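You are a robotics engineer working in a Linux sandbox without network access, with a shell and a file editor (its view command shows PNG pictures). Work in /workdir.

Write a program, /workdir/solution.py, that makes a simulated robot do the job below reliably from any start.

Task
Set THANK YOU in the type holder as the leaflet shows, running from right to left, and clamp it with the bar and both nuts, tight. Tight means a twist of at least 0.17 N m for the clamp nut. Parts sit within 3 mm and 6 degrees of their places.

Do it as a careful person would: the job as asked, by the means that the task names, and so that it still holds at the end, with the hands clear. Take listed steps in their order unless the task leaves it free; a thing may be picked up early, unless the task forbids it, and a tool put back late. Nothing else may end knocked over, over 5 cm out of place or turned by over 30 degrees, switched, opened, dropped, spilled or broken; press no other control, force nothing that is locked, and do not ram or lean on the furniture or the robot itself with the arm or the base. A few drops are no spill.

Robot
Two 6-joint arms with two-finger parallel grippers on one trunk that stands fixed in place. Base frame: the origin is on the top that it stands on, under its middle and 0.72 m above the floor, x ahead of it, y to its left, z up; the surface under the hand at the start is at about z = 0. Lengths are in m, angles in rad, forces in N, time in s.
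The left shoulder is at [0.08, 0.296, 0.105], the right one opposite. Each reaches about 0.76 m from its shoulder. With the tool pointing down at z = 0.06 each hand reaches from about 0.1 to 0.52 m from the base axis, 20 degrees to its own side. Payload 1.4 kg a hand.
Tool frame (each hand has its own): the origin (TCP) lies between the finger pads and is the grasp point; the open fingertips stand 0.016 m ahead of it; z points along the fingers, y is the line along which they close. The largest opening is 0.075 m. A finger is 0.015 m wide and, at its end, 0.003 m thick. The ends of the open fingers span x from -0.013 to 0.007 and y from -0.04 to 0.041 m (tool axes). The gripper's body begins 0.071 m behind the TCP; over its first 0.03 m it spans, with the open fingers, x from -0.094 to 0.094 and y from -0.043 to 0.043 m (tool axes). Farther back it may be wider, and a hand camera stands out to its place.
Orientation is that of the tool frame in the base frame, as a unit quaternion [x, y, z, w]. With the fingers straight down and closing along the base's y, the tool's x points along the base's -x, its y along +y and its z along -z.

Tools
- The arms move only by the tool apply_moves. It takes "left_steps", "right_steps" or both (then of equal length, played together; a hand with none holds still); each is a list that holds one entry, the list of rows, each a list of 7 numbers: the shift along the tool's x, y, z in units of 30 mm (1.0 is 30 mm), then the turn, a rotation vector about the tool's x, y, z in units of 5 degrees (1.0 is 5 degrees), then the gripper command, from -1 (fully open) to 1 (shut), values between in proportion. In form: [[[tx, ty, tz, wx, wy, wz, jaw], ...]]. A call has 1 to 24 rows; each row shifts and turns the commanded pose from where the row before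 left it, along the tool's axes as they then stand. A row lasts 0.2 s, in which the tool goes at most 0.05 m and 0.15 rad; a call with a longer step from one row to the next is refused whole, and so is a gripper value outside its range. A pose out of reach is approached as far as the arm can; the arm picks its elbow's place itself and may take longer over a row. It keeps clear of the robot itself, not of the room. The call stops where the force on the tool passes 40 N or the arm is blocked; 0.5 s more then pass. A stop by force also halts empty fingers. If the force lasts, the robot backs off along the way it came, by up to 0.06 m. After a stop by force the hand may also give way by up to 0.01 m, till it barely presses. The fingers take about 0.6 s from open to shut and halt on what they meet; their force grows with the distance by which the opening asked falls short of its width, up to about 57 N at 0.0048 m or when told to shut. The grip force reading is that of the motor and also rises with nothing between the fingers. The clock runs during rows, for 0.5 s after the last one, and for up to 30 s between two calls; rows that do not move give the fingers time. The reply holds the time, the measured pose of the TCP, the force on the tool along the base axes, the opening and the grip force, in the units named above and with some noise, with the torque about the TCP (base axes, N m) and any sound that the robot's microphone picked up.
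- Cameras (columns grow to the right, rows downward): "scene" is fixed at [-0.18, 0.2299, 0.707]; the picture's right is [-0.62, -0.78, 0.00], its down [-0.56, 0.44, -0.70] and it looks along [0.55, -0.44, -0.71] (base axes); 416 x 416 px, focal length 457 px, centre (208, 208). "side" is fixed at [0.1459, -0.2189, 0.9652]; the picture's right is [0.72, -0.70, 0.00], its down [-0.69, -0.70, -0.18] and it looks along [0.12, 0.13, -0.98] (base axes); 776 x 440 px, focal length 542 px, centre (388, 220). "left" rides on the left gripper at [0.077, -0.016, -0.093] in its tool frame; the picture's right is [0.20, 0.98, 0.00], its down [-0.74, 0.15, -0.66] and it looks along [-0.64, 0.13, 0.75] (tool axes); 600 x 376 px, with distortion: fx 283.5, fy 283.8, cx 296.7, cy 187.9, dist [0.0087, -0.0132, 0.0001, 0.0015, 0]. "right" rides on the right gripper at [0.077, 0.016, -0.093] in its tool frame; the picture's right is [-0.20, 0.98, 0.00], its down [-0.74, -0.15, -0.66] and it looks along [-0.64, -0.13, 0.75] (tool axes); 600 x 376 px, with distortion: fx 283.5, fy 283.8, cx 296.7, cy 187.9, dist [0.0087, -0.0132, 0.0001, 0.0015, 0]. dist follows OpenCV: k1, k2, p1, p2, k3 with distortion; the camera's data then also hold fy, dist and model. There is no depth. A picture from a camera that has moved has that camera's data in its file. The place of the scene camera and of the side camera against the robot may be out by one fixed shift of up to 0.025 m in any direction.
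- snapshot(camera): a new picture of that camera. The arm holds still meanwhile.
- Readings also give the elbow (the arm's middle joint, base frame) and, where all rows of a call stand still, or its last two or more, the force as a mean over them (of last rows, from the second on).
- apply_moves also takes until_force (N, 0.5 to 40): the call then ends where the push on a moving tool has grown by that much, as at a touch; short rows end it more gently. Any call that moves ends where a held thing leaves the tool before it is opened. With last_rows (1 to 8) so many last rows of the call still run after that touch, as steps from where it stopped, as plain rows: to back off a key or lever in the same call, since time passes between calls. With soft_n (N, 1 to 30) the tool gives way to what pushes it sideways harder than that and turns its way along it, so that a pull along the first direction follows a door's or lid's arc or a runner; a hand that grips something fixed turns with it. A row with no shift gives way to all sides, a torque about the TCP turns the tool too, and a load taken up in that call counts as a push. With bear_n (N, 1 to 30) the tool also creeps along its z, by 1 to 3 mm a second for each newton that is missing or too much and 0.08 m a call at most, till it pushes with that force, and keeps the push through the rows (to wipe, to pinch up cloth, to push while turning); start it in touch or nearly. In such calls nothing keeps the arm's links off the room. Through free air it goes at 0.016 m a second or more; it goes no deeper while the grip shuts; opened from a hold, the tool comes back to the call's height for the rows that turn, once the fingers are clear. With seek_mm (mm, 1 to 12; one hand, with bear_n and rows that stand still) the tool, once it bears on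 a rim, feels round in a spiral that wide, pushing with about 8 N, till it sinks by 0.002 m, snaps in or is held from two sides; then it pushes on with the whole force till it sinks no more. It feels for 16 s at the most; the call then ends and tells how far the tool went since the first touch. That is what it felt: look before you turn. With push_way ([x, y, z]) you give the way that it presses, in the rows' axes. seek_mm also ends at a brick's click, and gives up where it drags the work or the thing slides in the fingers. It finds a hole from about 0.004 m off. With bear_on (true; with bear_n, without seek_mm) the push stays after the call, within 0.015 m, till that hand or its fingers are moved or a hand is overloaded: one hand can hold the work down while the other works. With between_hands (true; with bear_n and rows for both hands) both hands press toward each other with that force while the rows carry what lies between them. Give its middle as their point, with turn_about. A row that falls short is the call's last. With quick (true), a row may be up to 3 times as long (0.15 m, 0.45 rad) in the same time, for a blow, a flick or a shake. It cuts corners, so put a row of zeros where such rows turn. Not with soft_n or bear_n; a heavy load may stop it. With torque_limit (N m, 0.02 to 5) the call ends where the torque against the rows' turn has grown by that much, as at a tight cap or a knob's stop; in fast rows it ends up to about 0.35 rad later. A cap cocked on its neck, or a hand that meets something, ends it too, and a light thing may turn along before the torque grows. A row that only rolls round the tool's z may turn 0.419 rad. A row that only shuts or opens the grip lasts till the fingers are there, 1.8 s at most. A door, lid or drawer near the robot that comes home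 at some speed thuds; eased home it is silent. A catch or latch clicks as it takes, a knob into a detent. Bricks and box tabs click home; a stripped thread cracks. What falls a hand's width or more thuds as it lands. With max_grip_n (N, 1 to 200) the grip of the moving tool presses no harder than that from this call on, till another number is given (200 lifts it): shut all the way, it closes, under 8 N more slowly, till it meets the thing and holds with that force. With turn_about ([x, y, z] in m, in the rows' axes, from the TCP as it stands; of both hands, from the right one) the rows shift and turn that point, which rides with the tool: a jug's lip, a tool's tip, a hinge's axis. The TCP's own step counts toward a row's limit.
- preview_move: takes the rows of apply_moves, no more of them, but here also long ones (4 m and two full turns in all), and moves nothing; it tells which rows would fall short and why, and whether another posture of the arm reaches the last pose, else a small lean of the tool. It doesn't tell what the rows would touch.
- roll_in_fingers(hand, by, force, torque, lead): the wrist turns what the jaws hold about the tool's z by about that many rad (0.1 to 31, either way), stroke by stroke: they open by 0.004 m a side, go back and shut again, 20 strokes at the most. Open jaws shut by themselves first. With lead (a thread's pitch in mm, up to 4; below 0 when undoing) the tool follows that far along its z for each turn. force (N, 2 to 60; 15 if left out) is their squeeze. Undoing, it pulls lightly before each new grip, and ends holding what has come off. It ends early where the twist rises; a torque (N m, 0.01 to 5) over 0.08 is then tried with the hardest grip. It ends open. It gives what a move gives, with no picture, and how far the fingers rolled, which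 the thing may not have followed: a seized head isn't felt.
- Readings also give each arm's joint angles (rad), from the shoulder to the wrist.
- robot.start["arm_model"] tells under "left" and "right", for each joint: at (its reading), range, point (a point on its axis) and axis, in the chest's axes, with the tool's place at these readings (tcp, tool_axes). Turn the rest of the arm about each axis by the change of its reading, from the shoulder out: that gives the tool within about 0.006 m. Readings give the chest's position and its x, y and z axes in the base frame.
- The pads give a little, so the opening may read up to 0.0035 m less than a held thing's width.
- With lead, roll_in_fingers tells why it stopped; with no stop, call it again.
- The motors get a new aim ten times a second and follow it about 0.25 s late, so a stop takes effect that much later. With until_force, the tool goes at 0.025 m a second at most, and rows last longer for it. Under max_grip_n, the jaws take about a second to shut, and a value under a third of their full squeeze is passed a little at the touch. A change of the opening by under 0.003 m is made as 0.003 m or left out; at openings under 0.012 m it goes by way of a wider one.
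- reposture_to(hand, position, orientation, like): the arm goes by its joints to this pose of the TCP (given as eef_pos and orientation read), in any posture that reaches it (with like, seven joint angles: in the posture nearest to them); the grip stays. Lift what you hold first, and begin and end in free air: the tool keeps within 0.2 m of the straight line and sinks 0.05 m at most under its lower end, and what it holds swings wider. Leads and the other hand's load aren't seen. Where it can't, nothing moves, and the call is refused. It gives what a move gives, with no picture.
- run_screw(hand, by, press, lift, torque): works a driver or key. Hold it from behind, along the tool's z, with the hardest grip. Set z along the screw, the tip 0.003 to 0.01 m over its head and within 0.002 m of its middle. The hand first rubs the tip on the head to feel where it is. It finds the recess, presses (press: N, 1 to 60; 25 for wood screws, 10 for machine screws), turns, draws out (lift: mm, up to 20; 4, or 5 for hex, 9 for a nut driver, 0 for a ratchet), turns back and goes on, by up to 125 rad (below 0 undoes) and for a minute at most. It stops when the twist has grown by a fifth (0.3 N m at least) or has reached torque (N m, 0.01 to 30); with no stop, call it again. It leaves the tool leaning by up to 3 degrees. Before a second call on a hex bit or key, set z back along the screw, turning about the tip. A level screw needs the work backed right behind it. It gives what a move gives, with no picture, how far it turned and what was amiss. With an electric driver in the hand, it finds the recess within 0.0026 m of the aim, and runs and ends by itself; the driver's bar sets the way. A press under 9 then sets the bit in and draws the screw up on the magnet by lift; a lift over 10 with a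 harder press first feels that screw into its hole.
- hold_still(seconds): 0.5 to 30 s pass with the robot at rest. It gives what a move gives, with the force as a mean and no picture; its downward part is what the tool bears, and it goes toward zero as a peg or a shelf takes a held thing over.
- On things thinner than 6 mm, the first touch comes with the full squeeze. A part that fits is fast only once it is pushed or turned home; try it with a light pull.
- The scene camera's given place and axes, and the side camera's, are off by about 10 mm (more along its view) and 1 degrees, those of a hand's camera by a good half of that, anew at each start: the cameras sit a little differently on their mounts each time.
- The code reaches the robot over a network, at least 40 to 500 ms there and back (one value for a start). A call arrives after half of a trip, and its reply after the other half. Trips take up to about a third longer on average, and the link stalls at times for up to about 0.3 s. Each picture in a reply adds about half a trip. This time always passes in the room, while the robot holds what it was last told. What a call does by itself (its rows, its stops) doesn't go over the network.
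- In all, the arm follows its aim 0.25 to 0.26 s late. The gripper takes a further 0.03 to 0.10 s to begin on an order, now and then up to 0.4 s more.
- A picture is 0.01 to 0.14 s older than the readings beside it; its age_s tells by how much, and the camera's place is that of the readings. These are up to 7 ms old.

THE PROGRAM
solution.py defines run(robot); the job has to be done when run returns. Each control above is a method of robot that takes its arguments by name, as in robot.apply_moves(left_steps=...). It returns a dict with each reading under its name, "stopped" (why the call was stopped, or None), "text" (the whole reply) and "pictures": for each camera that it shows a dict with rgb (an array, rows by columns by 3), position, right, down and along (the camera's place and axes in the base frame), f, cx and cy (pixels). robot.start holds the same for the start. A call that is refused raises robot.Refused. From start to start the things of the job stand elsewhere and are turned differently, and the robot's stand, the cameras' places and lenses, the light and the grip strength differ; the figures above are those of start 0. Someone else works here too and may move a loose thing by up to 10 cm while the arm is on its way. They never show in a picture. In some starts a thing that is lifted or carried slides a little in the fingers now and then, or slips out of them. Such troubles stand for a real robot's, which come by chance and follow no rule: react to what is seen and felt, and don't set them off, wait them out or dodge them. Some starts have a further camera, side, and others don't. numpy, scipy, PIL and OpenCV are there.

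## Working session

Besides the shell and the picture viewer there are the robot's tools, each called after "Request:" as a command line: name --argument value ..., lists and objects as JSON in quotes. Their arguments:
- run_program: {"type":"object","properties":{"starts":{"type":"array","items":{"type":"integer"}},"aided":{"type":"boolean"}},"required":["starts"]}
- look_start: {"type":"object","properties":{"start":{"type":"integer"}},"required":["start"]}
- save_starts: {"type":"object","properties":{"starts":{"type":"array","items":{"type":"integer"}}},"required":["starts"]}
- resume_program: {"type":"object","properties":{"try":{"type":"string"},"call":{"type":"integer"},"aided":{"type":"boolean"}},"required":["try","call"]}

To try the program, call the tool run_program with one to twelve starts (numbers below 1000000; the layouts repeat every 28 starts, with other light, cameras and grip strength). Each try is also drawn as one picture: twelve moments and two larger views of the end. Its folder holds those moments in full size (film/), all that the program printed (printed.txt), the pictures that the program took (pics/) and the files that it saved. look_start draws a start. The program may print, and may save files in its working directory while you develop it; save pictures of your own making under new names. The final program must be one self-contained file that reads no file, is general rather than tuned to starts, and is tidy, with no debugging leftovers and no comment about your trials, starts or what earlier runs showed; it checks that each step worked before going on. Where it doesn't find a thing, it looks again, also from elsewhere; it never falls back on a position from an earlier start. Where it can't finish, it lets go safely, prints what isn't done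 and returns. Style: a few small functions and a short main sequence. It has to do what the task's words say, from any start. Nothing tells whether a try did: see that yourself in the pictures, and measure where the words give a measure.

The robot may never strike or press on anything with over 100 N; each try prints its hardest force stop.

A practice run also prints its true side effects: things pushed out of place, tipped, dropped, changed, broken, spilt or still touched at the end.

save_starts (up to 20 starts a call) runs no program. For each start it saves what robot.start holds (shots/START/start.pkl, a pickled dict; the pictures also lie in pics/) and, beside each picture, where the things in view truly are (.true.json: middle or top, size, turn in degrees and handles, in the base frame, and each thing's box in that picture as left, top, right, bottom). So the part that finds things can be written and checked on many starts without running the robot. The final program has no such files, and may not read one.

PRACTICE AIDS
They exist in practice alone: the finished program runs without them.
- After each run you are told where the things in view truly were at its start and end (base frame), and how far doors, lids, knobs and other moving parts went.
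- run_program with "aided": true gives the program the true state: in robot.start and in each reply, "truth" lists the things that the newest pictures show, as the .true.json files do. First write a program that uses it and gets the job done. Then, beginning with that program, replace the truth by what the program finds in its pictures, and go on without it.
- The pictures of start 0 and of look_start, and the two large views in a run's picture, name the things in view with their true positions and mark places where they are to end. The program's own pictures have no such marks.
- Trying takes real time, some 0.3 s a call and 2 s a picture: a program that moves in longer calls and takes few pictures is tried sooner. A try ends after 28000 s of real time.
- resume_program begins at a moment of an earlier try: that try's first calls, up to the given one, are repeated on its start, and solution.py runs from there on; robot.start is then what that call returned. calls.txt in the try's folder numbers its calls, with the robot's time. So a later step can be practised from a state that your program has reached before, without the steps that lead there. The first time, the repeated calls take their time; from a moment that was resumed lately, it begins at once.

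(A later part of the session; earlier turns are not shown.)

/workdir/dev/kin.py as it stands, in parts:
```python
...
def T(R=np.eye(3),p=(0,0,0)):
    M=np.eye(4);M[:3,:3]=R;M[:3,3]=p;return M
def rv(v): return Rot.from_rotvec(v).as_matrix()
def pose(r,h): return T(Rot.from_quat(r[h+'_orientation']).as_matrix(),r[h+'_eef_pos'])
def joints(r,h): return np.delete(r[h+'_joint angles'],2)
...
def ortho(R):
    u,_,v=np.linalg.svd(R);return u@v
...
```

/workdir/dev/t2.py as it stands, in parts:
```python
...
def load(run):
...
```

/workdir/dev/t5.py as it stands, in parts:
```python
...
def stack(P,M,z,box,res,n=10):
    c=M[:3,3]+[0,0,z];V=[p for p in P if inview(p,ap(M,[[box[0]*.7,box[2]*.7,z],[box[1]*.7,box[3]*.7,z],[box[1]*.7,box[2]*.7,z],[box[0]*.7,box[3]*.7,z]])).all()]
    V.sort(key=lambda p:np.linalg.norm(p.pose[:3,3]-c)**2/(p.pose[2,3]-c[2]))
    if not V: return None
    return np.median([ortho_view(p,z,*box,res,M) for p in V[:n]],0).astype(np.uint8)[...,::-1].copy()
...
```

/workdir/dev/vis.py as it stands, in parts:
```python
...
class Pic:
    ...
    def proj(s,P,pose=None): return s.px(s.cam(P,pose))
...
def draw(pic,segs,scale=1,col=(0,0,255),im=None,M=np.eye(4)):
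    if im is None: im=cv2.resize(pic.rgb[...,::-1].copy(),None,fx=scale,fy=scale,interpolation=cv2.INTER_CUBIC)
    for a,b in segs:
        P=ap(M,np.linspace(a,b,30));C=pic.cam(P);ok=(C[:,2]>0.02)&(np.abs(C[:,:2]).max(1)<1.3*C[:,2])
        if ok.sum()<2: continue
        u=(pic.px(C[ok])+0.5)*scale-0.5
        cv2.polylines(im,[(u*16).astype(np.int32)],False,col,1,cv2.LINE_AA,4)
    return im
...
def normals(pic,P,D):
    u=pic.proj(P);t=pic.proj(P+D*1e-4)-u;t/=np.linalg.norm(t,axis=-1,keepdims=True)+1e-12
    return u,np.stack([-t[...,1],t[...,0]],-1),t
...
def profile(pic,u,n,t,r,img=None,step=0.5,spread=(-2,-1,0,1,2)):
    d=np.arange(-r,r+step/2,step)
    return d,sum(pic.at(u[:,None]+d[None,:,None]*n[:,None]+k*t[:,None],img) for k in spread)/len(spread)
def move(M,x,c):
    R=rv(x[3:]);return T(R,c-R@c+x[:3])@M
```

View /workdir/tmp/a.png

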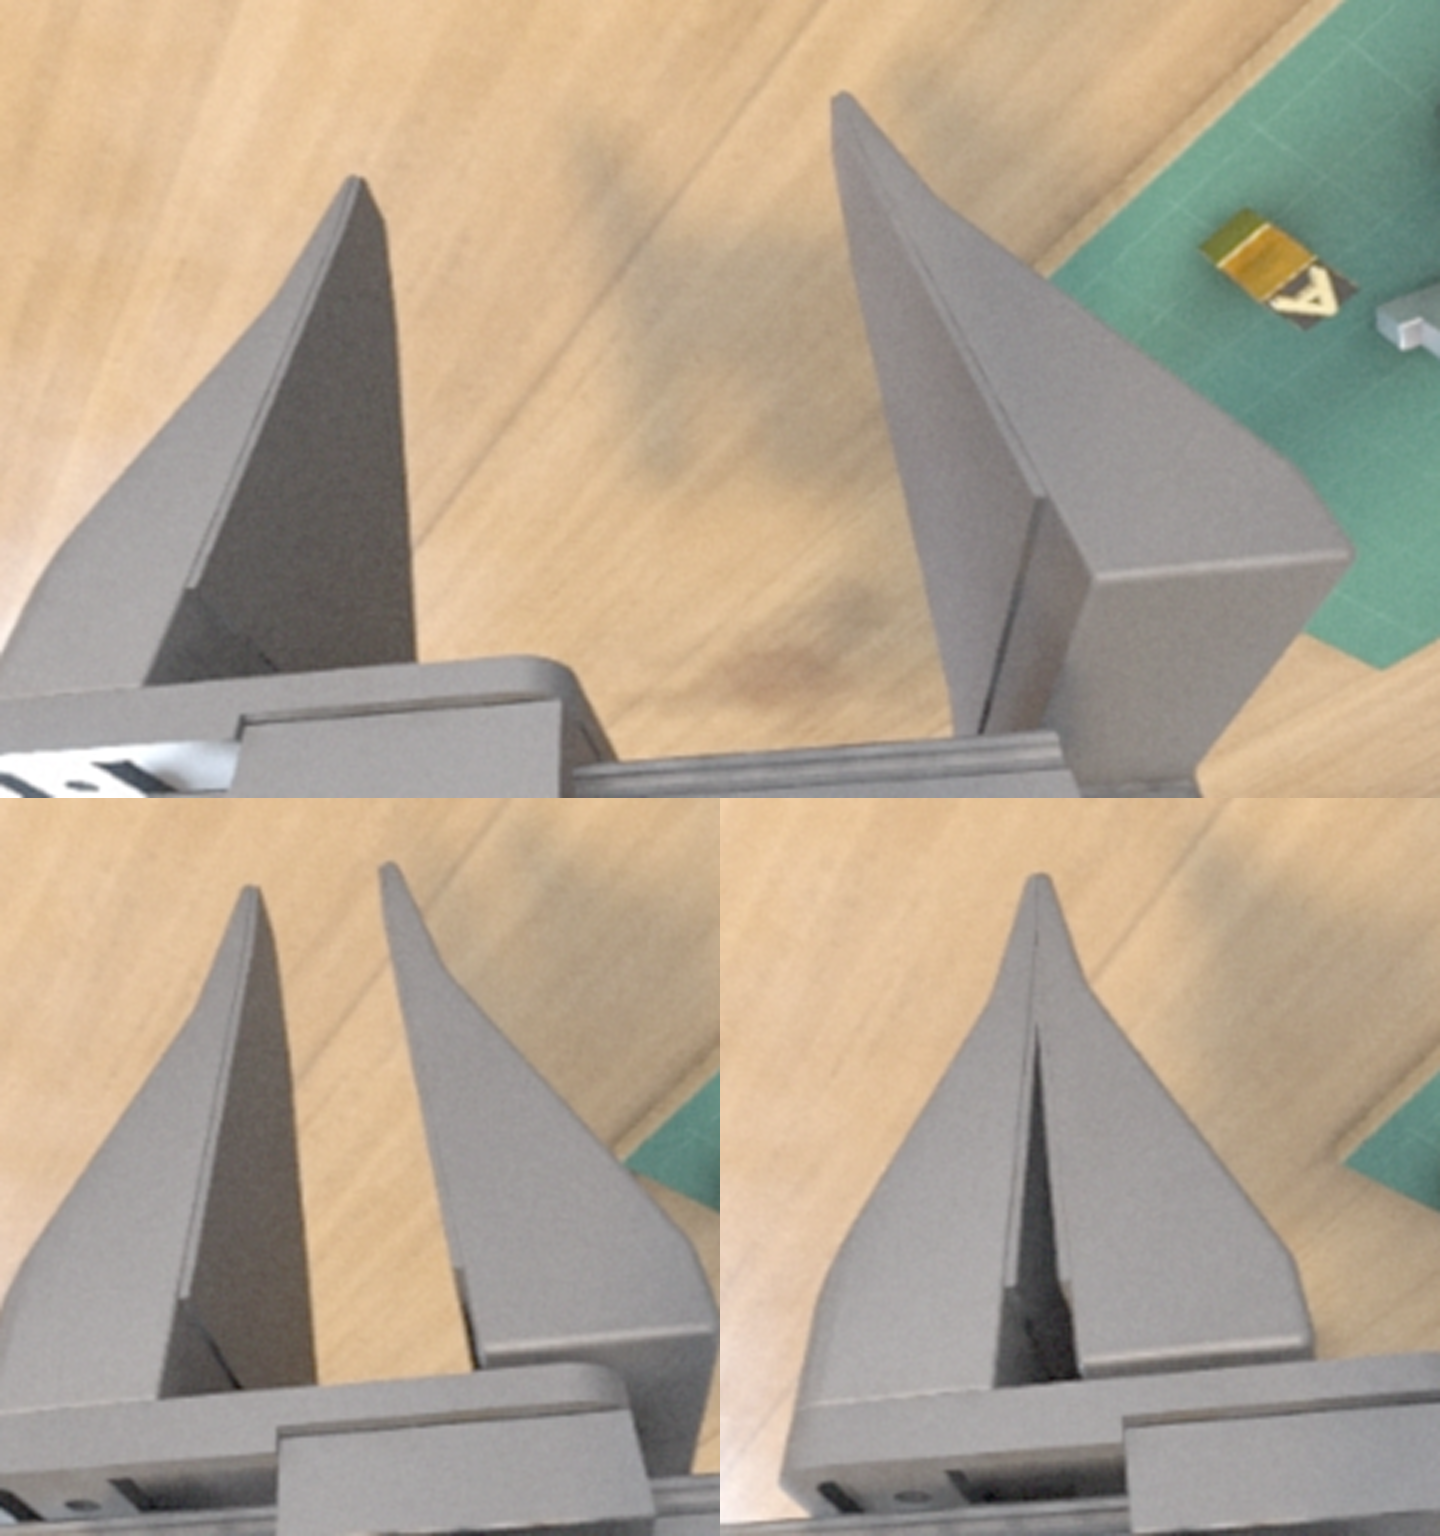

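View /workdir/tmp/b.png

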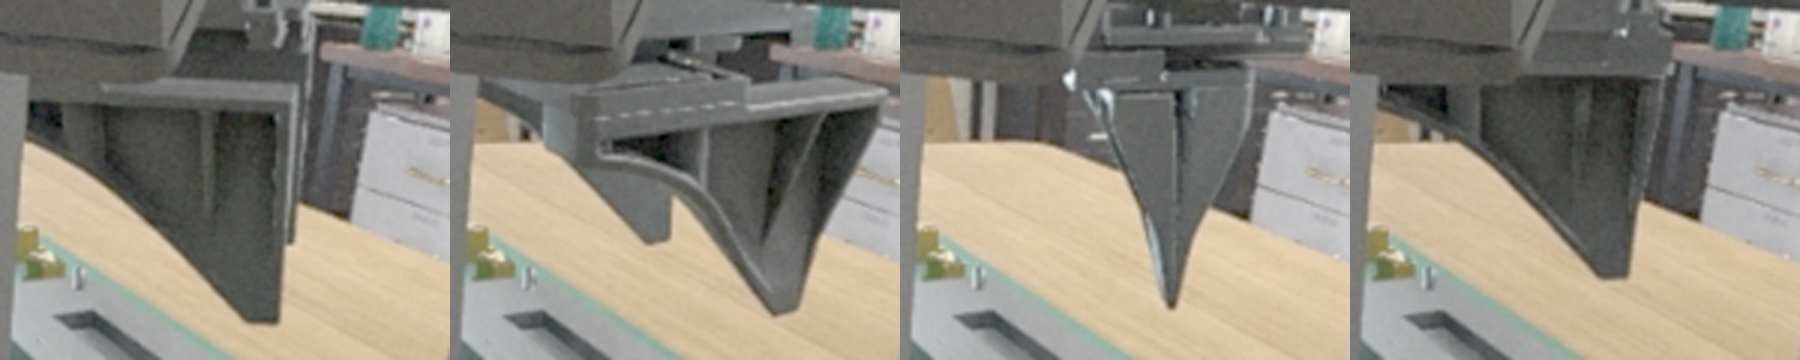

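```bash
cd /workdir; cat > dev/t6.py <<'E'
import sys;sys.path.insert(0,'/workdir/dev')
from vis import *
from scipy.optimize import least_squares
from scipy.ndimage import gaussian_filter1d as gf
def pics(run):
    L=pickle.load(open(f'/workdir/runs/{run}/log.pkl','rb'));P=[]
    for e in L:
        if e['kind']=='pic':
            p=Pic(e['pic']);p.w=e['r']['right_gripper_width'];p.X=np.linalg.inv(pose(e['r'],'right'))@p.read;P.append(p)
    X=np.mean([p.X for p in P],0);X[:3,:3]=ortho(X[:3,:3])
    for p in P:p.pose=X
    return P
if __name__=='__main__':
    P=pics('008_start7');p=P[0];print(p.pose.round(4))
    obs={'tip':[(1,75.1,381,140.7),(-1,75.1,218.7,169),(1,0,297.5,155),(-1,0,295.9,155.2)],
    'rear':[(1,75.1,377.3,160),(-1,75.1,228.3,183.3),(-1,18.9,281,174)],
    'kink':[(1,75.1,413.3,176.7),(-1,75.1,190.7,210),(1,0,312.3,193.3),(-1,0,281,196.3)],
    'upper':[(1,75.1,530,265),(-1,75.1,119.3,294),(1,0,380,282.3),(-1,0,226.7,288)],
    'baseout':[(1,75.1,551.7,294),(1,0,387.3,310.7)],'basein':[(1,75.1,465.7,303.3),(1,0,311.7,318)],
    'pad':[(1,75.1,447.7,275.7),(-1,75.1,163.3,306),(1,0,306.7,291.3),(-1,0,286,292.3)],
    'rearup':[(1,75.1,418.3,355),(-1,75.1,238.7,362)]}
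    def res(x):
        r=[]
        for k,o in enumerate(obs.values()):
            v=x[4+3*k:7+3*k]
            for s,w,a,b in o: r+=list(p.proj(np.array([v[0],s*(v[1]+w/2000),v[2]]),T(rv(x[1:4])@p.pose[:3,:3],p.pose[:3,3]+[0,x[0],0]))-[a-.33,b-.33])
        return np.r_[r,x[1:4]/.01]
    s=least_squares(res,np.zeros(4+3*len(obs)));print(s.x[:4],np.abs(s.fun).max())
    for k,n in enumerate(obs):print(n,(s.x[4+3*k:7+3*k]*1000).round(1))
E
python3 dev/t6.py
```

```text
[[-2.017e-01 -7.388e-01 -6.430e-01  7.730e-02]
 [ 9.795e-01 -1.523e-01 -1.322e-01  1.530e-02]
 [-2.000e-04 -6.565e-01  7.543e-01 -9.360e-02]
 [ 0.000e+00  0.000e+00  0.000e+00  1.000e+00]]
[ 8.56472820e-04  1.78066135e-02 -1.28115482e-08  3.29230422e-03] 7.2677228967913265
tip [ 6.5 -0.1 11.3]
rear [-1.  -2.   8.7]
kink [  6.3   5.7 -14.4]
upper [  1.1  24.1 -48.6]
baseout [  4.   23.6 -59.4]
basein [  4.4   4.3 -60.1]
pad [  4.9   2.9 -53.1]
rearup [-51.5  -0.6 -52.1]
```

```bash
cd /workdir; cat > dev/t7.py <<'E'
import sys;sys.path.insert(0,'/workdir/dev')
from t6 import *
# vertices (mm): outer front A0..A3, inner front B0,B1, rear C0,C1
V0=np.array([[6.5,1.6,11],[6.5,3.3,0],[6.3,5.7,-14],[5,19,-42],[6.5,0,11],[5,2,-45],[-2,0,11],[-42,1,-42.]])/1000
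SEG=[(0,1,8),(1,2,8),(2,3,14),(4,5,24),(6,7,24),(4,6,5),(0,4,1)]
def pts(V,w):
    P=[];D=[];K=[];S=[]
    for s in(1,-1):
        U=V*[1,s,1]+[0,s*w/2,0]
        for k,(a,b,n) in enumerate(SEG):
            P.append(U[a]+(U[b]-U[a])*((np.arange(n)+.5)/n)[:,None]);D.append(np.tile((U[b]-U[a])/np.linalg.norm(U[b]-U[a]),(n,1)));K+=[k]*n;S+=[s]*n
    return np.vstack(P),np.vstack(D),np.array(K),np.array(S)
def campose(X,x): return T(rv(x[3:])@X[:3,:3],X[:3,3]+x[:3])
def match(p,V,w,r):
    P,D,K,S=pts(V,w);inner=S*(P[:,1]-p.pose[1,3])
    ok=np.where(K==3,inner<-.003,np.where((K==4)|(K==5),inner>.004,np.where(K==6,True,inner>-.1)))
    if w<.03: ok&=(K<3)|(K==6)|(w>.015)&(K!=5)
    ok&=~((K<3)&(S<0)&False)
    u,n,t=normals(p,P,D);d,pr=profile(p,u,n,t,r+2,spread=(-1,0,1));R=np.linalg.norm(gf(pr,1.5,1,order=1),axis=2)[:,4:-4];d=d[4:-4]
    j=R.argmax(1);ok&=(j>0)&(j<len(d)-1)&(R.max(1)>5);j=np.clip(j,1,len(d)-2);i=np.arange(len(j))
    a,b,c=R[i,j-1],R[i,j],R[i,j+1];dd=d[j]+.25*(a-c)/(a-2*b+c-1e-9)
    return np.nonzero(ok)[0],(u+n*dd[:,None])[ok],n[ok]
if __name__=='__main__':
    runs=['008_start7','008_start2','008_start24'];PP=[pics(r) for r in runs]
    PP=[P[:10]+P[12::8] for P in PP];X0=[P[0].pose.copy() for P in PP]
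    W=[.075,.065625,.05625,.046875,.0375,.028125,.01875,.009375,0]+[.075]*30
    x=np.zeros(24+18+21)
    def unpack(x): return V0+x[:24].reshape(8,3),x[24:42].reshape(3,6),x[42:].reshape(3,7)
    def wid(dw,k,i): return W[i]+(dw[k,i-1] if 1<=i<=7 else 0)
    for r in (20,14,8,4,3,2,2):
        V,C,dw=unpack(x);M={}
        for k,P in enumerate(PP):
            for i,p in enumerate(P): p.pose=campose(X0[k],C[k]);M[k,i]=match(p,V,wid(dw,k,i),r)
        def res(x):
            V,C,dw=unpack(x);o=[]
            for (k,i),(j,u,n) in M.items(): o.append(((PP[k][i].proj(pts(V,wid(dw,k,i))[0][j],campose(X0[k],C[k]))-u)*n).sum(1))
            pv=np.full((8,3),.003 if r<6 else .0002);pv[[1,3,5,7],2]=1e-5;pv[4,1]=1e-4
            return np.r_[np.concatenate(o),(x[:24]/pv.ravel()),(C/np.r_[[.01]*3,[.01]*3]).ravel(),dw.ravel()/.001,(V[[0,6],2]-V[4,2])/2e-4,(V[0,0]-V[4,0])/2e-4]
        s=least_squares(res,x,loss='cauchy',f_scale=max(.4,r/6),x_scale=1e-3,max_nfev=12);x=s.x
    V,C,dw=unpack(x);print((V*1000).round(2),(C*1000).round(1),(dw*1000).round(2),np.median(np.abs(s.fun)),sep='\n')
    ims=[]
    for k,i in((0,0),(1,6),(2,8)):
        p=PP[k][i];w=wid(dw,k,i);p.pose=campose(X0[k],C[k])
        im=draw(p,[(U[a],U[b]) for U in (V+[0,w/2,0],V*[1,-1,1]-[0,w/2,0]) for a,b,_ in SEG],3)
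        ims.append(im[360:900,450:1500] if i==0 else im[360:900,700:1100])
    cv2.imwrite('/workdir/tmp/a.png',np.hstack(ims))
E
time python3 dev/t7.py
```

```text
[[ 6.480e+00  2.280e+00  1.122e+01]
 [ 6.360e+00  4.360e+00 -0.000e+00]
 [ 7.060e+00 -3.390e+00  1.089e+01]
 [ 6.480e+00  1.900e+01 -4.200e+01]
 [ 5.850e+00  3.000e-02  2.038e+01]
 [-8.986e+01  9.330e+00 -4.500e+01]
 [-3.250e+00 -1.460e+00  1.221e+01]
 [ 9.246e+01 -1.079e+01  6.353e+01]]
[[ 1.60e+00 -7.00e-01 -1.00e-01 -2.60e+00  2.00e+00 -4.50e+00]
 [ 2.00e+00 -3.40e+00 -5.50e+00  4.70e+00 -8.20e+00  2.60e+00]
 [-1.29e+01  1.36e+01  1.85e+01  1.46e+02  4.59e+01  7.13e+01]]
[[ 6.100e-01  2.800e-01  9.300e-01  1.600e+00  1.310e+00  1.980e+00
   2.600e+00]
 [ 9.300e-01  5.700e-01  1.180e+00  1.800e+00  1.440e+00  1.830e+00
  -2.526e+01]
 [ 5.600e-01 -2.400e-01 -1.000e-02 -4.800e-01 -1.520e+00 -1.290e+00
  -9.100e-01]]
0.1758860440220762
real	1m6.371s
user	1m11.296s
sys	0m0.718s
```

View /workdir/tmp/a.png

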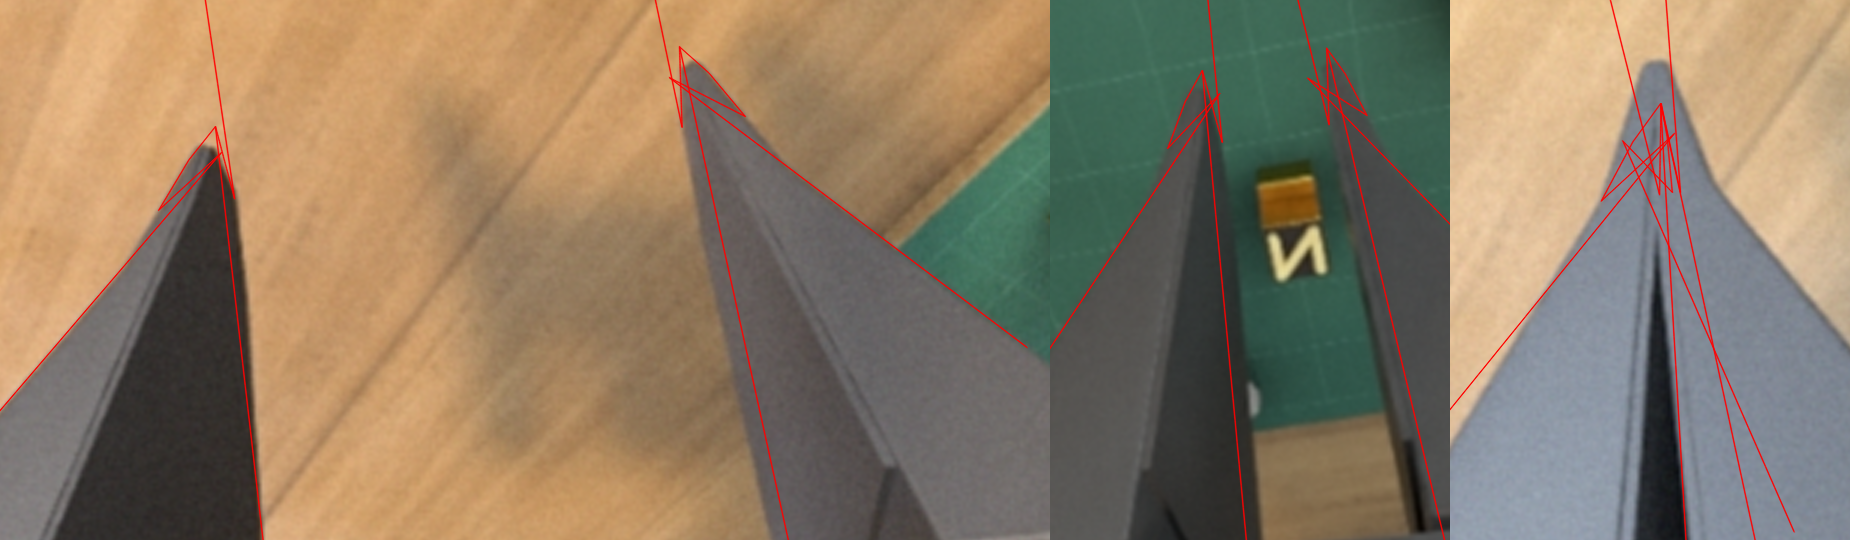

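```bash
cd /workdir; cat > dev/t8.py <<'E'
import sys;sys.path.insert(0,'/workdir/dev')
from t6 import *
for run in ('008_start7','008_start24'):
    P=pics(run);o=P[0].pose[:3,3];print(run)
    def cross(p,th):
        t=np.arange(-.9,.9,.001);X=o+.1*np.c_[-np.sin(th)+0*t,t,np.cos(th)+0*t]
        v=p.at(p.proj(X)[None])[0];v=gf(v,1.5,0)
        f=(np.abs(v[:,0]-v[:,2])<.25*v.mean(1)+4)&(np.abs(v[:,0]-v[:,1])<.17*v.mean(1)+3)&(v.mean(1)<135)
        from scipy.ndimage import binary_opening,binary_closing
        f=binary_opening(binary_closing(f,np.ones(3)),np.ones(8))
        g=np.linalg.norm(gf(v,3,0,order=1),axis=1);out=[]
        for j in np.nonzero(np.diff(f.astype(int)))[0]:
            lo=max(j-10,0);out.append(t[lo+g[lo:j+10].argmax()])
        return out
    for th in np.r_[33:36:.5,36:46:1.5,46:66:3]:
        a,b=cross(P[0],np.radians(th)),cross(P[8],np.radians(th))
        if len(a)!=4 or len(b)<2: print(th,len(a),len(b));continue
        s=''
        for sg,x,y in((-1,a[0],b[0]),(1,a[3],b[-1])):
            rho=.0375/abs(x-y);s+=str((1000*(o+rho*np.array([-np.sin(np.radians(th)),y,np.cos(np.radians(th))]))).round(1))
        rho=.075/(a[2]-a[1]);s+=' inner'+str((1000*(o+rho*np.array([-np.sin(np.radians(th)),(a[1]+a[2])/2,np.cos(np.radians(th))]))).round(1))
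        print(th,s)
E
python3 dev/t8.py
```

```text
008_start7
33.0 0 0
33.5 0 0
34.0 0 0
34.5 [ 4.9 -2.1 11.8][ 4.4  2.3 12.6] inner[ 0.8 -0.4 17.7]
35.0 [ 4.9 -2.3  9.8][ 4.2  2.6 10.9] inner[-0.4 -0.5 17.5]
35.5 [ 5.  -2.6  7.8][4.5 2.9 8.5] inner[-1.6 -0.4 17. ]
36.0 [ 5.1 -3.   5.8][4.4 3.3 6.8] inner[-3.4 -0.5 17.5]
37.5 [ 5.1 -3.9  0.5][4.4 4.3 1.4] inner[-7.8 -0.5 17.4]
39.0 6 6
40.5 8 6
42.0 6 4
43.5 [  5.4  -8.2 -17.9][  5.    8.7 -17.4] inner[-17.7  -0.3   6.6]
45.0 [  5.3  -9.9 -21.6][  4.9  10.3 -21.2] inner[-20.5  -0.6   4.2]
46.0 [  5.  -11.1 -23.8][  4.6  11.4 -23.4] inner[-21.6  -0.4   2. ]
49.0 [  5.1 -13.8 -30.9][  4.2  14.4 -30.1] inner[-25.4  -0.3  -4.3]
52.0 12 8
55.0 8 4
58.0 [  4.9 -21.1 -48.4][-34.6  45.8 -23.7] inner[-37.5   0.  -21.9]
61.0 [  3.8 -22.4 -52.9][-62.2  65.8 -16.3] inner[-40.8   0.3 -28.1]
64.0 [ -0.5 -24.7 -55.7][  4.1  24.  -57.9] inner[-44.3   0.4 -34.3]
008_start24
33.0 [17.9  2.1 -1.9][19.2  7.9 -4. ] inner[12.6  4.8  6.3]
33.5 [17.8  1.7 -3.5][19.   8.3 -5.2] inner[11.5  4.9  6. ]
34.0 [17.8  1.5 -5.3][19.2  8.5 -7.2] inner[10.2  4.8  6.1]
34.5 [16.6  0.8 -5. ][19.1  8.8 -8.7] inner[8.8 4.8 6.3]
35.0 6 6
35.5 6 4
36.0 [12.2 -1.1 -3.8][ 19.1   9.7 -13.3] inner[5.4 5.  5.6]
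37.5 [10.7 -2.5 -6.6][ 19.3  10.3 -17.9] inner[3.2 5.  3.2]
39.0 [ 17.7   3.2 -19.8][ 19.1  11.  -21.6] inner[0.9 5.  0.9]
40.5 [ 18.3   3.5 -24.4][ 19.4  12.1 -25.7] inner[-1.1  5.1 -1.6]
42.0 [ 18.4   3.3 -28. ][ 19.5  13.5 -29.2] inner[-3.3  5.1 -4. ]
43.5 [ 18.3   3.  -31.3][ 19.4  14.8 -32.4] inner[-5.3  5.1 -6.4]
45.0 [ 18.2   2.8 -34.4][ 19.6  16.1 -35.8] inner[-7.3  5.1 -8.9]
46.0 [ 18.3   2.6 -36.4][ 19.7  16.9 -37.8] inner[ -8.6   5.2 -10.5]
49.0 10 16
52.0 10 10
55.0 6 12
58.0 8 10
61.0 6 14
64.0 [-38.8 -48.7 -36.9][ 29.  26. -70.] inner[-29.6   5.8 -41.4]
```

```bash
cd /workdir; cat > dev/t9.py <<'E'
import sys;sys.path.insert(0,'/workdir/dev')
from t6 import *
# params mm: outer y at z=15,4,-6 | -15,-30,-42 ; inner y tip front, inner y tip rear, rear x tip, rear pt (x,y) at z=-5, (x,y) at z=-30, inner front y at -40
g0=np.array([2.1,4.1,5.8,8.7,15.2,20,-1.6,-1.6,-2.4,-19.2,-1.2,-36,-.8,1.8])
def segs(g):
    x=6.5
    return [((x,g[0],15),(x,g[1],4),8,0),((x,g[1],4),(x,g[2],-6),6,0),((x,g[3],-15),(x,g[4],-30),10,0),((x,g[4],-30),(x,g[5],-42),8,0),
     ((x,g[6],16),(x,g[13],-40),20,1),((x,g[6],16),(g[8],g[7],16),5,2),((g[8],g[7],16),(g[9],g[10],-5),10,2),((g[9],g[10],-5),(g[11],g[12],-30),12,2),((x,-.3,16),(x,.9,16),2,3)]
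def pts(g,w):
    P=[];D=[];K=[];S=[]
    for s in(1,-1):
        for a,b,n,k in segs(g):
            a,b=[np.array(v)*[1,s,1]/1000+[0,s*w/2,0] for v in(a,b)]
            P.append(a+(b-a)*((np.arange(n)+.5)/n)[:,None]);D.append(np.tile((b-a)/np.linalg.norm(b-a),(n,1)));K+=[k]*n;S+=[s]*n
    return np.vstack(P),np.vstack(D),np.array(K),np.array(S)
def campose(X,x): return T(rv(x[3:])@X[:3,:3],X[:3,3]+x[:3])
def vis_(p,P,K,S,w):
    inner=S*(P[:,1]-p.pose[1,3])
    ok=np.where(K==1,inner<-.003,np.where(K==2,inner>.005,True))
    if w<.015: ok&=(K==0)|(K==3)
    return ok
def match(p,g,w,r):
    P,D,K,S=pts(g,w);ok=vis_(p,P,K,S,w)
    u,n,t=normals(p,P,D);d,pr=profile(p,u,n,t,r+2,spread=(-1,0,1));R=np.linalg.norm(gf(pr,1.5,1,order=1),axis=2)[:,4:-4];d=d[4:-4]
    j=R.argmax(1);ok&=(j>0)&(j<len(d)-1)&(R.max(1)>5);j=np.clip(j,1,len(d)-2);i=np.arange(len(j))
    a,b,c=R[i,j-1],R[i,j],R[i,j+1];dd=d[j]+.25*(a-c)/(a-2*b+c-1e-9)
    return np.nonzero(ok)[0],(u+n*dd[:,None])[ok],n[ok]
def field(img,c=4.):
    b=cv2.GaussianBlur(img,(0,0),.8);gx,gy=cv2.Sobel(b,-1,1,0)/8,cv2.Sobel(b,-1,0,1)/8
    xx,yy,xy=(gx*gx).sum(2),(gy*gy).sum(2),(gx*gy).sum(2)
    return np.dstack([xx-yy,2*xy])/(xx+yy+c*c)[...,None]
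def coarse(P,X):
    p=P[0];p.pose=X;F=cv2.GaussianBlur(np.mean([field(q.img) for q in P],0),(0,0),1.5)
    A,D,K,S=pts(g0,.075);ok=vis_(p,A,K,S,.075);A,D=A[ok],D[ok];u,n,t=normals(p,A,D);v=np.c_[n[:,0]**2-n[:,1]**2,2*n[:,0]*n[:,1]]
    G=np.stack(np.meshgrid(*[np.arange(-.024,.0241,.0016)]*3),-1).reshape(-1,3)
    sc=(p.at(p.proj(A[None]-G[:,None]),F)*v).sum((1,2));return G[sc.argmax()],sc.max()/len(A)
if __name__=='__main__':
    runs=['008_start7','008_start2','008_start24','007_start0','007_start17'];PP=[pics(r) for r in runs]
    PP=[P[:10]+P[12::8] if k<3 else P[::6] for k,P in enumerate(PP)];X0=[P[0].pose.copy() for P in PP]
    W=[.075,.065625,.05625,.046875,.0375,.028125,.01875,.009375,0]+[.075]*30
    ng=len(g0);x=np.zeros(ng+30+21)
    for k,P in enumerate(PP):
        c=coarse([p for p in P if p.w>.07],X0[k]);print(c);x[ng+6*k:ng+6*k+3]=c[0]
    def unpack(x): return g0+x[:ng]*1000,x[ng:ng+30].reshape(5,6),x[ng+30:].reshape(3,7)
    def wid(dw,k,i): return .075 if k>2 else W[i]+(dw[k,i-1] if 1<=i<=7 else 0)
    for r in (4,3,2,2):
        g,C,dw=unpack(x);M={}
        for k,P in enumerate(PP):
            for i,p in enumerate(P): p.pose=campose(X0[k],C[k]);M[k,i]=match(p,g,wid(dw,k,i),r)
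        def res(x):
            g,C,dw=unpack(x);o=[];A=pts(g,0)
            for (k,i),(j,u,n) in M.items(): o.append(((PP[k][i].proj(A[0][j]+np.outer(A[3][j],[0,wid(dw,k,i)/2,0]),campose(X0[k],C[k]))-u)*n).sum(1))
            return np.concatenate(o),np.r_[x[:ng]/.0005,(C/np.r_[[.02]*3,[.003]*3]).ravel(),dw.ravel()/.001]
        for it in range(3):
            a,b=res(x);w=np.r_[1/(1+(a/.4)**2),np.ones(len(b))];r0=np.r_[a,b]
            J=np.array([(np.concatenate(res(x+e*1e-6))-r0)/1e-6 for e in np.eye(len(x))]).T
            x=x-np.linalg.solve((J.T*w)@J,(J.T*w)@r0)
    g,C,dw=unpack(x);np.set_printoptions(suppress=True);print(g.round(2),(C*1000).round(1),(dw*1000).round(2),np.median(np.abs(a)),sep='\n')
    ims=[]
    for k,i in((0,0),(1,6),(2,8)):
        p=PP[k][i];w=wid(dw,k,i);p.pose=campose(X0[k],C[k])
        im=draw(p,[[np.array(v)*[1,s,1]/1000+[0,s*w/2,0] for v in(a,b)] for s in(1,-1) for a,b,_,_ in segs(g)],3)
        ims.append(im[360:900,450:1500] if i==0 else im[360:900,700:1100])
    cv2.imwrite('/workdir/tmp/a.png',np.hstack(ims))
E
time python3 dev/t9.py
```

```text
(array([1.60000000e-03, 1.04083409e-17, 3.20000000e-03]), np.float64(0.6128010163645992))
(array([ 0.0016, -0.0048, -0.0032]), np.float64(0.583785926438579))
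(array([-0.0112, -0.0048,  0.0112]), np.float64(0.568800481867958))
(array([ 0.0064, -0.0048, -0.0016]), np.float64(0.5865734942866403))
(array([-3.20000000e-03,  1.04083409e-17,  6.40000000e-03]), np.float64(0.6395686052735693))
[  1.9    3.88   5.66   8.37  14.64  19.63  -0.95  -1.08  -4.03 -22.22
  -0.87 -39.46  -0.11   1.39]
[[  1.6  -0.3   1.2  -1.5   2.8  -1.8]
 [  1.8  -3.   -4.4   5.8  -5.1   6.2]
 [-11.9  -3.8  12.3   5.   -0.6  12.2]
 [  5.8  -3.8  -1.6  -7.7  -2.6   9.2]
 [ -3.8   0.1   4.9  -3.1   3.7   1.6]]
[[0.65 0.34 0.94 1.56 1.27 1.88 2.5 ]
 [0.83 0.49 1.08 1.59 1.29 1.9  2.43]
 [0.86 0.49 1.05 1.65 1.27 1.89 2.44]]
0.14767265100479207
real	0m7.950s
user	0m7.448s
sys	0m1.537s
```

View /workdir/tmp/a.png

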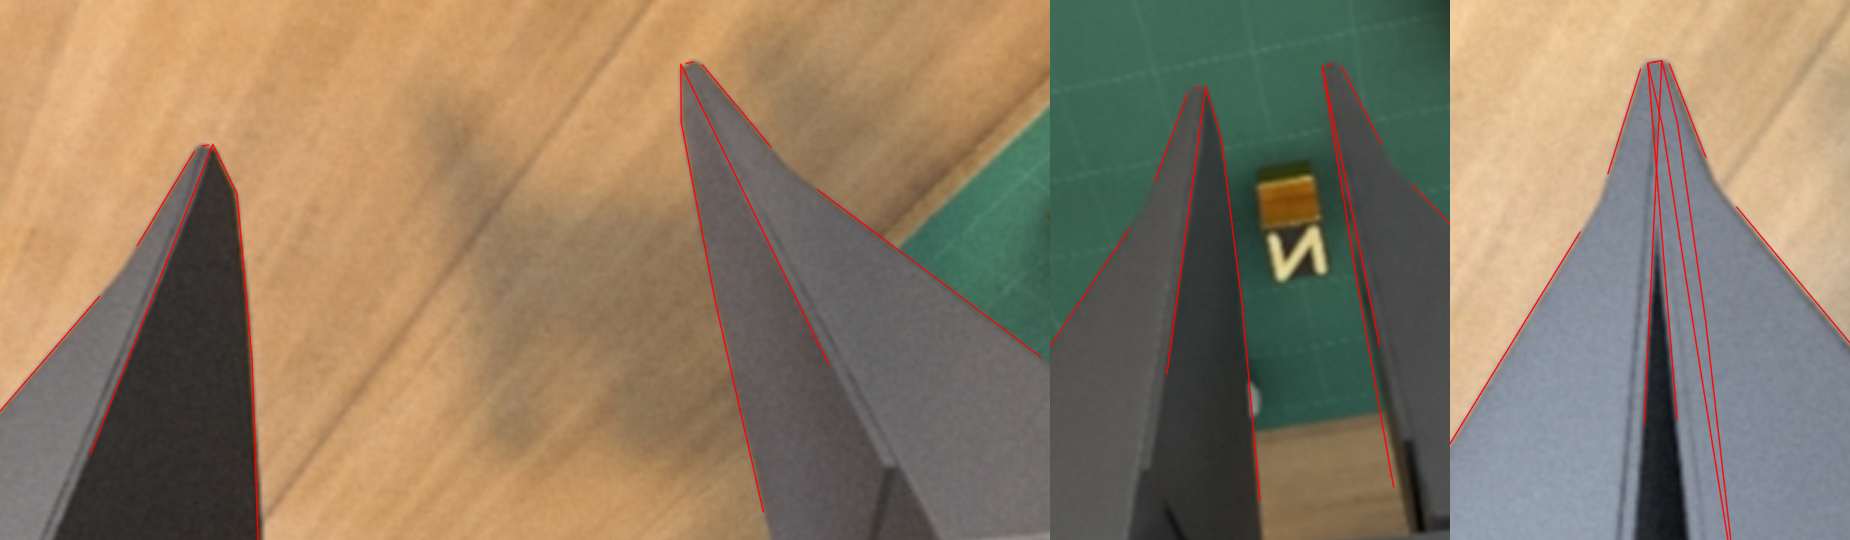

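```bash
cd /workdir; sed -i 's/W=\[.075,.065625.*/W=[.075,.066,.056,.047,.038,.028,.019,.010,-.002]+[.075]*30/; s/(dw\[k,i-1\] if 1<=i<=7 else 0)/(dw[k,i-2] if 7<i<=8 else 0)/; s/^g0=.*/g0=np.array([3.0,5,6.9,9.6,16,21,0,0,-4.1,-23,0,-40,.8,2.4])/; s/for r in (4,3,2,2)/for r in (4,3,2,2,2)/' dev/t9.py; cat >> dev/t9.py <<'E'
    g0[:]=g;O=[]
    for s in range(28):
        if s==11: continue
        d=pickle.load(open(f'/workdir/shots/{s}/start.pkl','rb'));p=Pic(d['pictures']['right']);X=np.linalg.inv(pose(d,'right'))@p.read
        c=coarse([p],X);O.append(np.r_[c[0]*1000,c[1]])
    O=np.array(O);print(O.mean(0),O.std(0),O.min(0),O.max(0))
E
python3 dev/t9.py | tail -12
```

```text
[  3.22   5.18   6.96   9.59  15.85  20.83  -0.01  -0.01  -4.7  -23.73
   0.47 -43.55   1.55   2.36]
[[  3.8   0.1  -1.8  -1.6   3.2  -2.2]
 [  3.9  -2.6  -7.5   5.7  -4.1   5.9]
 [-10.1  -3.4   9.8   5.2  -0.5  12.3]
 [  8.2  -3.6  -4.6  -8.2  -2.2   8.2]
 [ -1.7   0.4   2.1  -3.7   3.5   0.3]]
[[ 0.    0.    0.    0.    0.    0.   -0.37]
 [ 0.    0.    0.    0.    0.    0.   -0.2 ]
 [ 0.    0.    0.    0.    0.    0.   -0.43]]
0.14386509584039026
[2.01481481 0.         2.25185185 0.65394424] [4.86070439 2.85553394 5.3379404  0.05241611] [-9.6        -4.8        -6.4         0.52473309] [14.4         4.8        11.2         0.73278608]
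```

```bash
cd /workdir
cat > dev/t10.py <<'E'
import sys;sys.path.insert(0,'/workdir/dev')
from t5 import *
np.set_printoptions(suppress=True,linewidth=160)
for run,(L,W,P) in R.items():
    K=Kin(L[0]['r'],'right');X0=np.linalg.inv(K.tool)@Pic(L[0]['r']['pictures']['right']).read;Wi=np.linalg.inv(W)
    Q=np.array([K.ik(p.read@np.linalg.inv(X0),joints(p.e['r'],'right')) for p in P])
    Qc=np.array([K.ik(p.e['cmd'],q) for p,q in zip(P,Q)])
    G=[]
    for q in Q:
        M,J=K.fk(q,True);com=np.array([-.044,0,-.1]);Jc=J[:3]+np.cross(J[3:].T,M[:3,:3]@com).T;G.append(-Jc[2])
    G=np.array(G)
    for name,F in dict(none=0*Q,dirn=np.clip((Qc-Q)/.005,-1,1),dev=(Qc-Q)/.01,grav=G/.2,sgrav=np.tanh(G/.005)).items():
        def pred(x,q,f): return move(np.eye(4),x[12:18],np.zeros(3))@Wi@K.fk(q+x[:6]+x[18:]*f)@X0@T(rv(x[9:12]),x[6:9])
        def E(x): return np.array([err(p.pose,pred(x,q,f)) for p,q,f in zip(P,Q,F)])
        def res(x): return np.r_[(E(x)/np.r_[[.001]*3,[.003]*3]).ravel(),x[:6]/.05,x[6:9]/.005,x[9:12]/.01,x[12:18]/np.r_[.02,.02,.02,.004,.004,.01],x[18:]/.02]
        x=least_squares(res,np.zeros(24),loss='cauchy',max_nfev=12).x
        print(run,name,np.degrees(x[:6]).round(1),(x[12:18]*1000).round(1),np.degrees(x[18:]).round(2),(np.median(np.abs(E(x)),0)*1000).round(2))
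        if name=='none':
            e=np.array([np.linalg.solve(np.vstack([(Wi[:3,:3]@(J[:3]+np.cross(J[3:].T,M[:3,:3]@X0[:3,3]).T)),Wi[:3,:3]@J[3:]]),e) for (M,J),e in zip([K.fk(q,True) for q in Q],E(x))])
            print('  joint resid mad',np.degrees(np.median(np.abs(e),0)).round(2))
E
time python3 dev/t10.py
```

```text
007_start0 none [ 0.6 -0.1  0.4  0.7  2.   2. ] [ 3.3  3.1 -1.4  4.6 -4.6  9.4] [0. 0. 0. 0. 0. 0.] [0.62 0.48 0.45 2.27 2.8  2.11]
  joint resid mad [0.11 0.15 0.18 0.14 0.12 0.08]
007_start0 dirn [0.4 0.2 0.4 0.4 1.7 1.6] [  3.1   2.8   0.7   4.6 -10.9   6.8] [-0.16 -0.02 -0.03 -0.09 -0.12 -0.02] [0.53 1.03 0.35 1.82 1.31 5.76]
007_start0 dev [-0.1  0.1  0.3  0.4  1.4  1.2] [  1.2   1.4   1.3   1.1 -15.   -2.1] [-0.24 -0.03 -0.04 -0.07 -0.1   0.03] [0.49 0.82 0.52 1.74 1.82 1.95]
007_start0 grav [ 0.5 -0.5  0.3  0.6  2.   1.9] [ 3.1  3.3 -0.   5.9 -5.3  8.9] [ 0.    0.3   0.18  0.17  0.44 -0.  ] [0.65 0.43 0.36 1.74 2.52 2.21]
007_start0 sgrav [0.6 0.  0.3 0.6 2.  2. ] [ 3.5  3.9  1.2  8.3 -4.9  9.7] [-0.    0.02  0.26  0.17  0.19  0.  ] [0.65 0.56 0.38 1.96 1.69 2.04]
007_start17 none [ 0.1  0.6  2.5  2.7  1.4 -0.8] [13.5 17.4  7.3 -5.2 -7.9  3.5] [0. 0. 0. 0. 0. 0.] [1.07 1.09 0.68 1.62 1.98 2.42]
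  joint resid mad [0.19 0.27 0.39 0.19 0.13 0.09]
007_start17 dirn [ 0.3  1.5  2.3  2.3  1.1 -0.5] [ 17.3  16.3   7.4 -20.2  -9.9   9.3] [-0.22 -0.45 -0.26 -0.03 -0.01 -0.08] [ 1.67  3.31  1.24 19.16  3.49  0.85]
007_start17 dev [ 0.3  1.2  2.2  2.2  1.3 -0.8] [16.3 15.1  7.8 -9.5 -8.4  8.6] [-0.46 -0.05 -0.02 -0.06 -0.05  0.12] [ 1.22  2.05  0.8   1.34  1.4  10.4 ]
007_start17 grav [ 0.1  0.5  1.7  1.8  1.4 -0.8] [14.6 24.4 10.6 -4.3 -7.6  4.5] [ 0.   -0.25  1.85 -0.03  0.34  0.  ] [0.71 3.72 0.63 1.58 1.9  2.4 ]
007_start17 sgrav [ 0.2  0.4  1.7  1.8  1.3 -0.7] [15.7 17.5 13.5 -2.6 -9.   6.5] [-0.    0.42  1.67  0.14  0.22  0.  ] [1.05 1.57 0.61 1.85 1.59 2.43]
real	0m24.548s
user	0m28.951s
sys	0m0.772s
```

```bash
cd /workdir; python3 - <<'E'
s=open('dev/t10.py').read()
s=s.replace("x=least_squares(res,np.zeros(24),loss='cauchy',max_nfev=12).x","""x=np.zeros(30)
        for it in range(3):
            r0=res(x);J=np.array([(res(x+e*1e-6)-r0)/1e-6 for e in np.eye(30)]).T;d=np.zeros(30)
            for k in range(8):
                w=1/(1+(r0+J@d)**2*(k>0));w[-30:]=1;d=-np.linalg.solve((J.T*w)@J,(J.T*w)@r0)
            x=x+d""").replace("x[18:]*f","x[18:24]*f[:6]+x[24:]*f[6:]").replace("dict(none=0*Q,dirn=np.clip((Qc-Q)/.005,-1,1),dev=(Qc-Q)/.01,grav=G/.2,sgrav=np.tanh(G/.005))","dict(none=np.c_[0*Q,0*Q],dirn=np.c_[np.clip((Qc-Q)/.003,-1,1),0*Q],sg_g=np.c_[np.tanh(G/.003),G/.2],dir_sg=np.c_[np.clip((Qc-Q)/.003,-1,1),np.tanh(G/.003)])").replace("if name=='none'","if name=='dir_sg'")
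open('dev/t10.py','w').write(s)
E
time python3 dev/t10.py
```

```text
007_start0 none [ 0.6 -0.   0.   0.9  2.   3.1] [ 3.3  2.7 -1.7  4.9 -5.7  0.7] [0. 0. 0. 0. 0. 0. 0. 0. 0. 0. 0. 0.] [0.61 0.3  0.39 1.81 2.47 2.15]
007_start0 dirn [ 0.6  0.3 -0.1  0.9  2.   3.1] [ 3.1  2.2 -0.1  8.  -6.   0.7] [-0.16 -0.02 -0.01 -0.09 -0.14 -0.07  0.    0.    0.    0.    0.    0.  ] [0.2  0.28 0.3  1.57 0.72 0.44]
007_start0 sg_g [ 0.6 -0.5  0.5  1.   1.9  3.1] [ 3.5  3.7 -0.1  7.8 -6.5  0.7] [ 0.   -0.07  0.08  0.05  0.12  0.02  0.    0.32 -0.38  1.38  1.06  0.  ] [0.6  0.22 0.23 1.58 1.69 2.12]
007_start0 dir_sg [ 0.7  0.3 -0.1  0.9  2.   3.2] [ 3.3  2.2  0.5  8.4 -6.1  0.7] [-0.16 -0.03 -0.02 -0.09 -0.12 -0.07  0.    0.05 -0.02  0.11  0.08  0.02] [0.18 0.3  0.26 1.34 0.51 0.45]
  joint resid mad [0.03 0.09 0.1  0.08 0.04 0.03]
007_start17 none [ 0.1 -0.3  0.6  5.6  1.5 -1.6] [13.8 20.8 -6.  -4.2 -5.7  1. ] [0. 0. 0. 0. 0. 0. 0. 0. 0. 0. 0. 0.] [0.61 0.32 0.39 1.48 2.28 2.4 ]
007_start17 dirn [ 0.  -0.1  0.4  5.8  1.5 -1.6] [13.9 21.2 -5.3 -1.2 -6.4  1. ] [-0.16 -0.05 -0.02 -0.06 -0.15 -0.06  0.    0.    0.    0.    0.    0.  ] [0.32 0.29 0.39 1.59 0.96 0.7 ]
007_start17 sg_g [ 0.  -0.3  0.5  5.6  1.4 -1.6] [13.9 21.5 -4.1 -2.  -6.5  1. ] [ 0.   -0.04  0.08  0.05  0.11 -0.01  0.    0.06  0.06  1.03  1.44 -0.  ] [0.55 0.32 0.43 1.45 1.59 2.43]
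007_start17 dir_sg [ 0.  -0.1  0.3  5.8  1.5 -1.6] [13.9 21.3 -4.7 -0.6 -6.2  1. ] [-0.16 -0.06 -0.02 -0.07 -0.13 -0.06  0.   -0.01  0.06  0.12  0.1   0.04] [0.36 0.23 0.34 1.27 0.97 0.63]
  joint resid mad [0.06 0.08 0.12 0.13 0.04 0.06]
real	0m9.482s
user	0m8.920s
sys	0m0.588s
```

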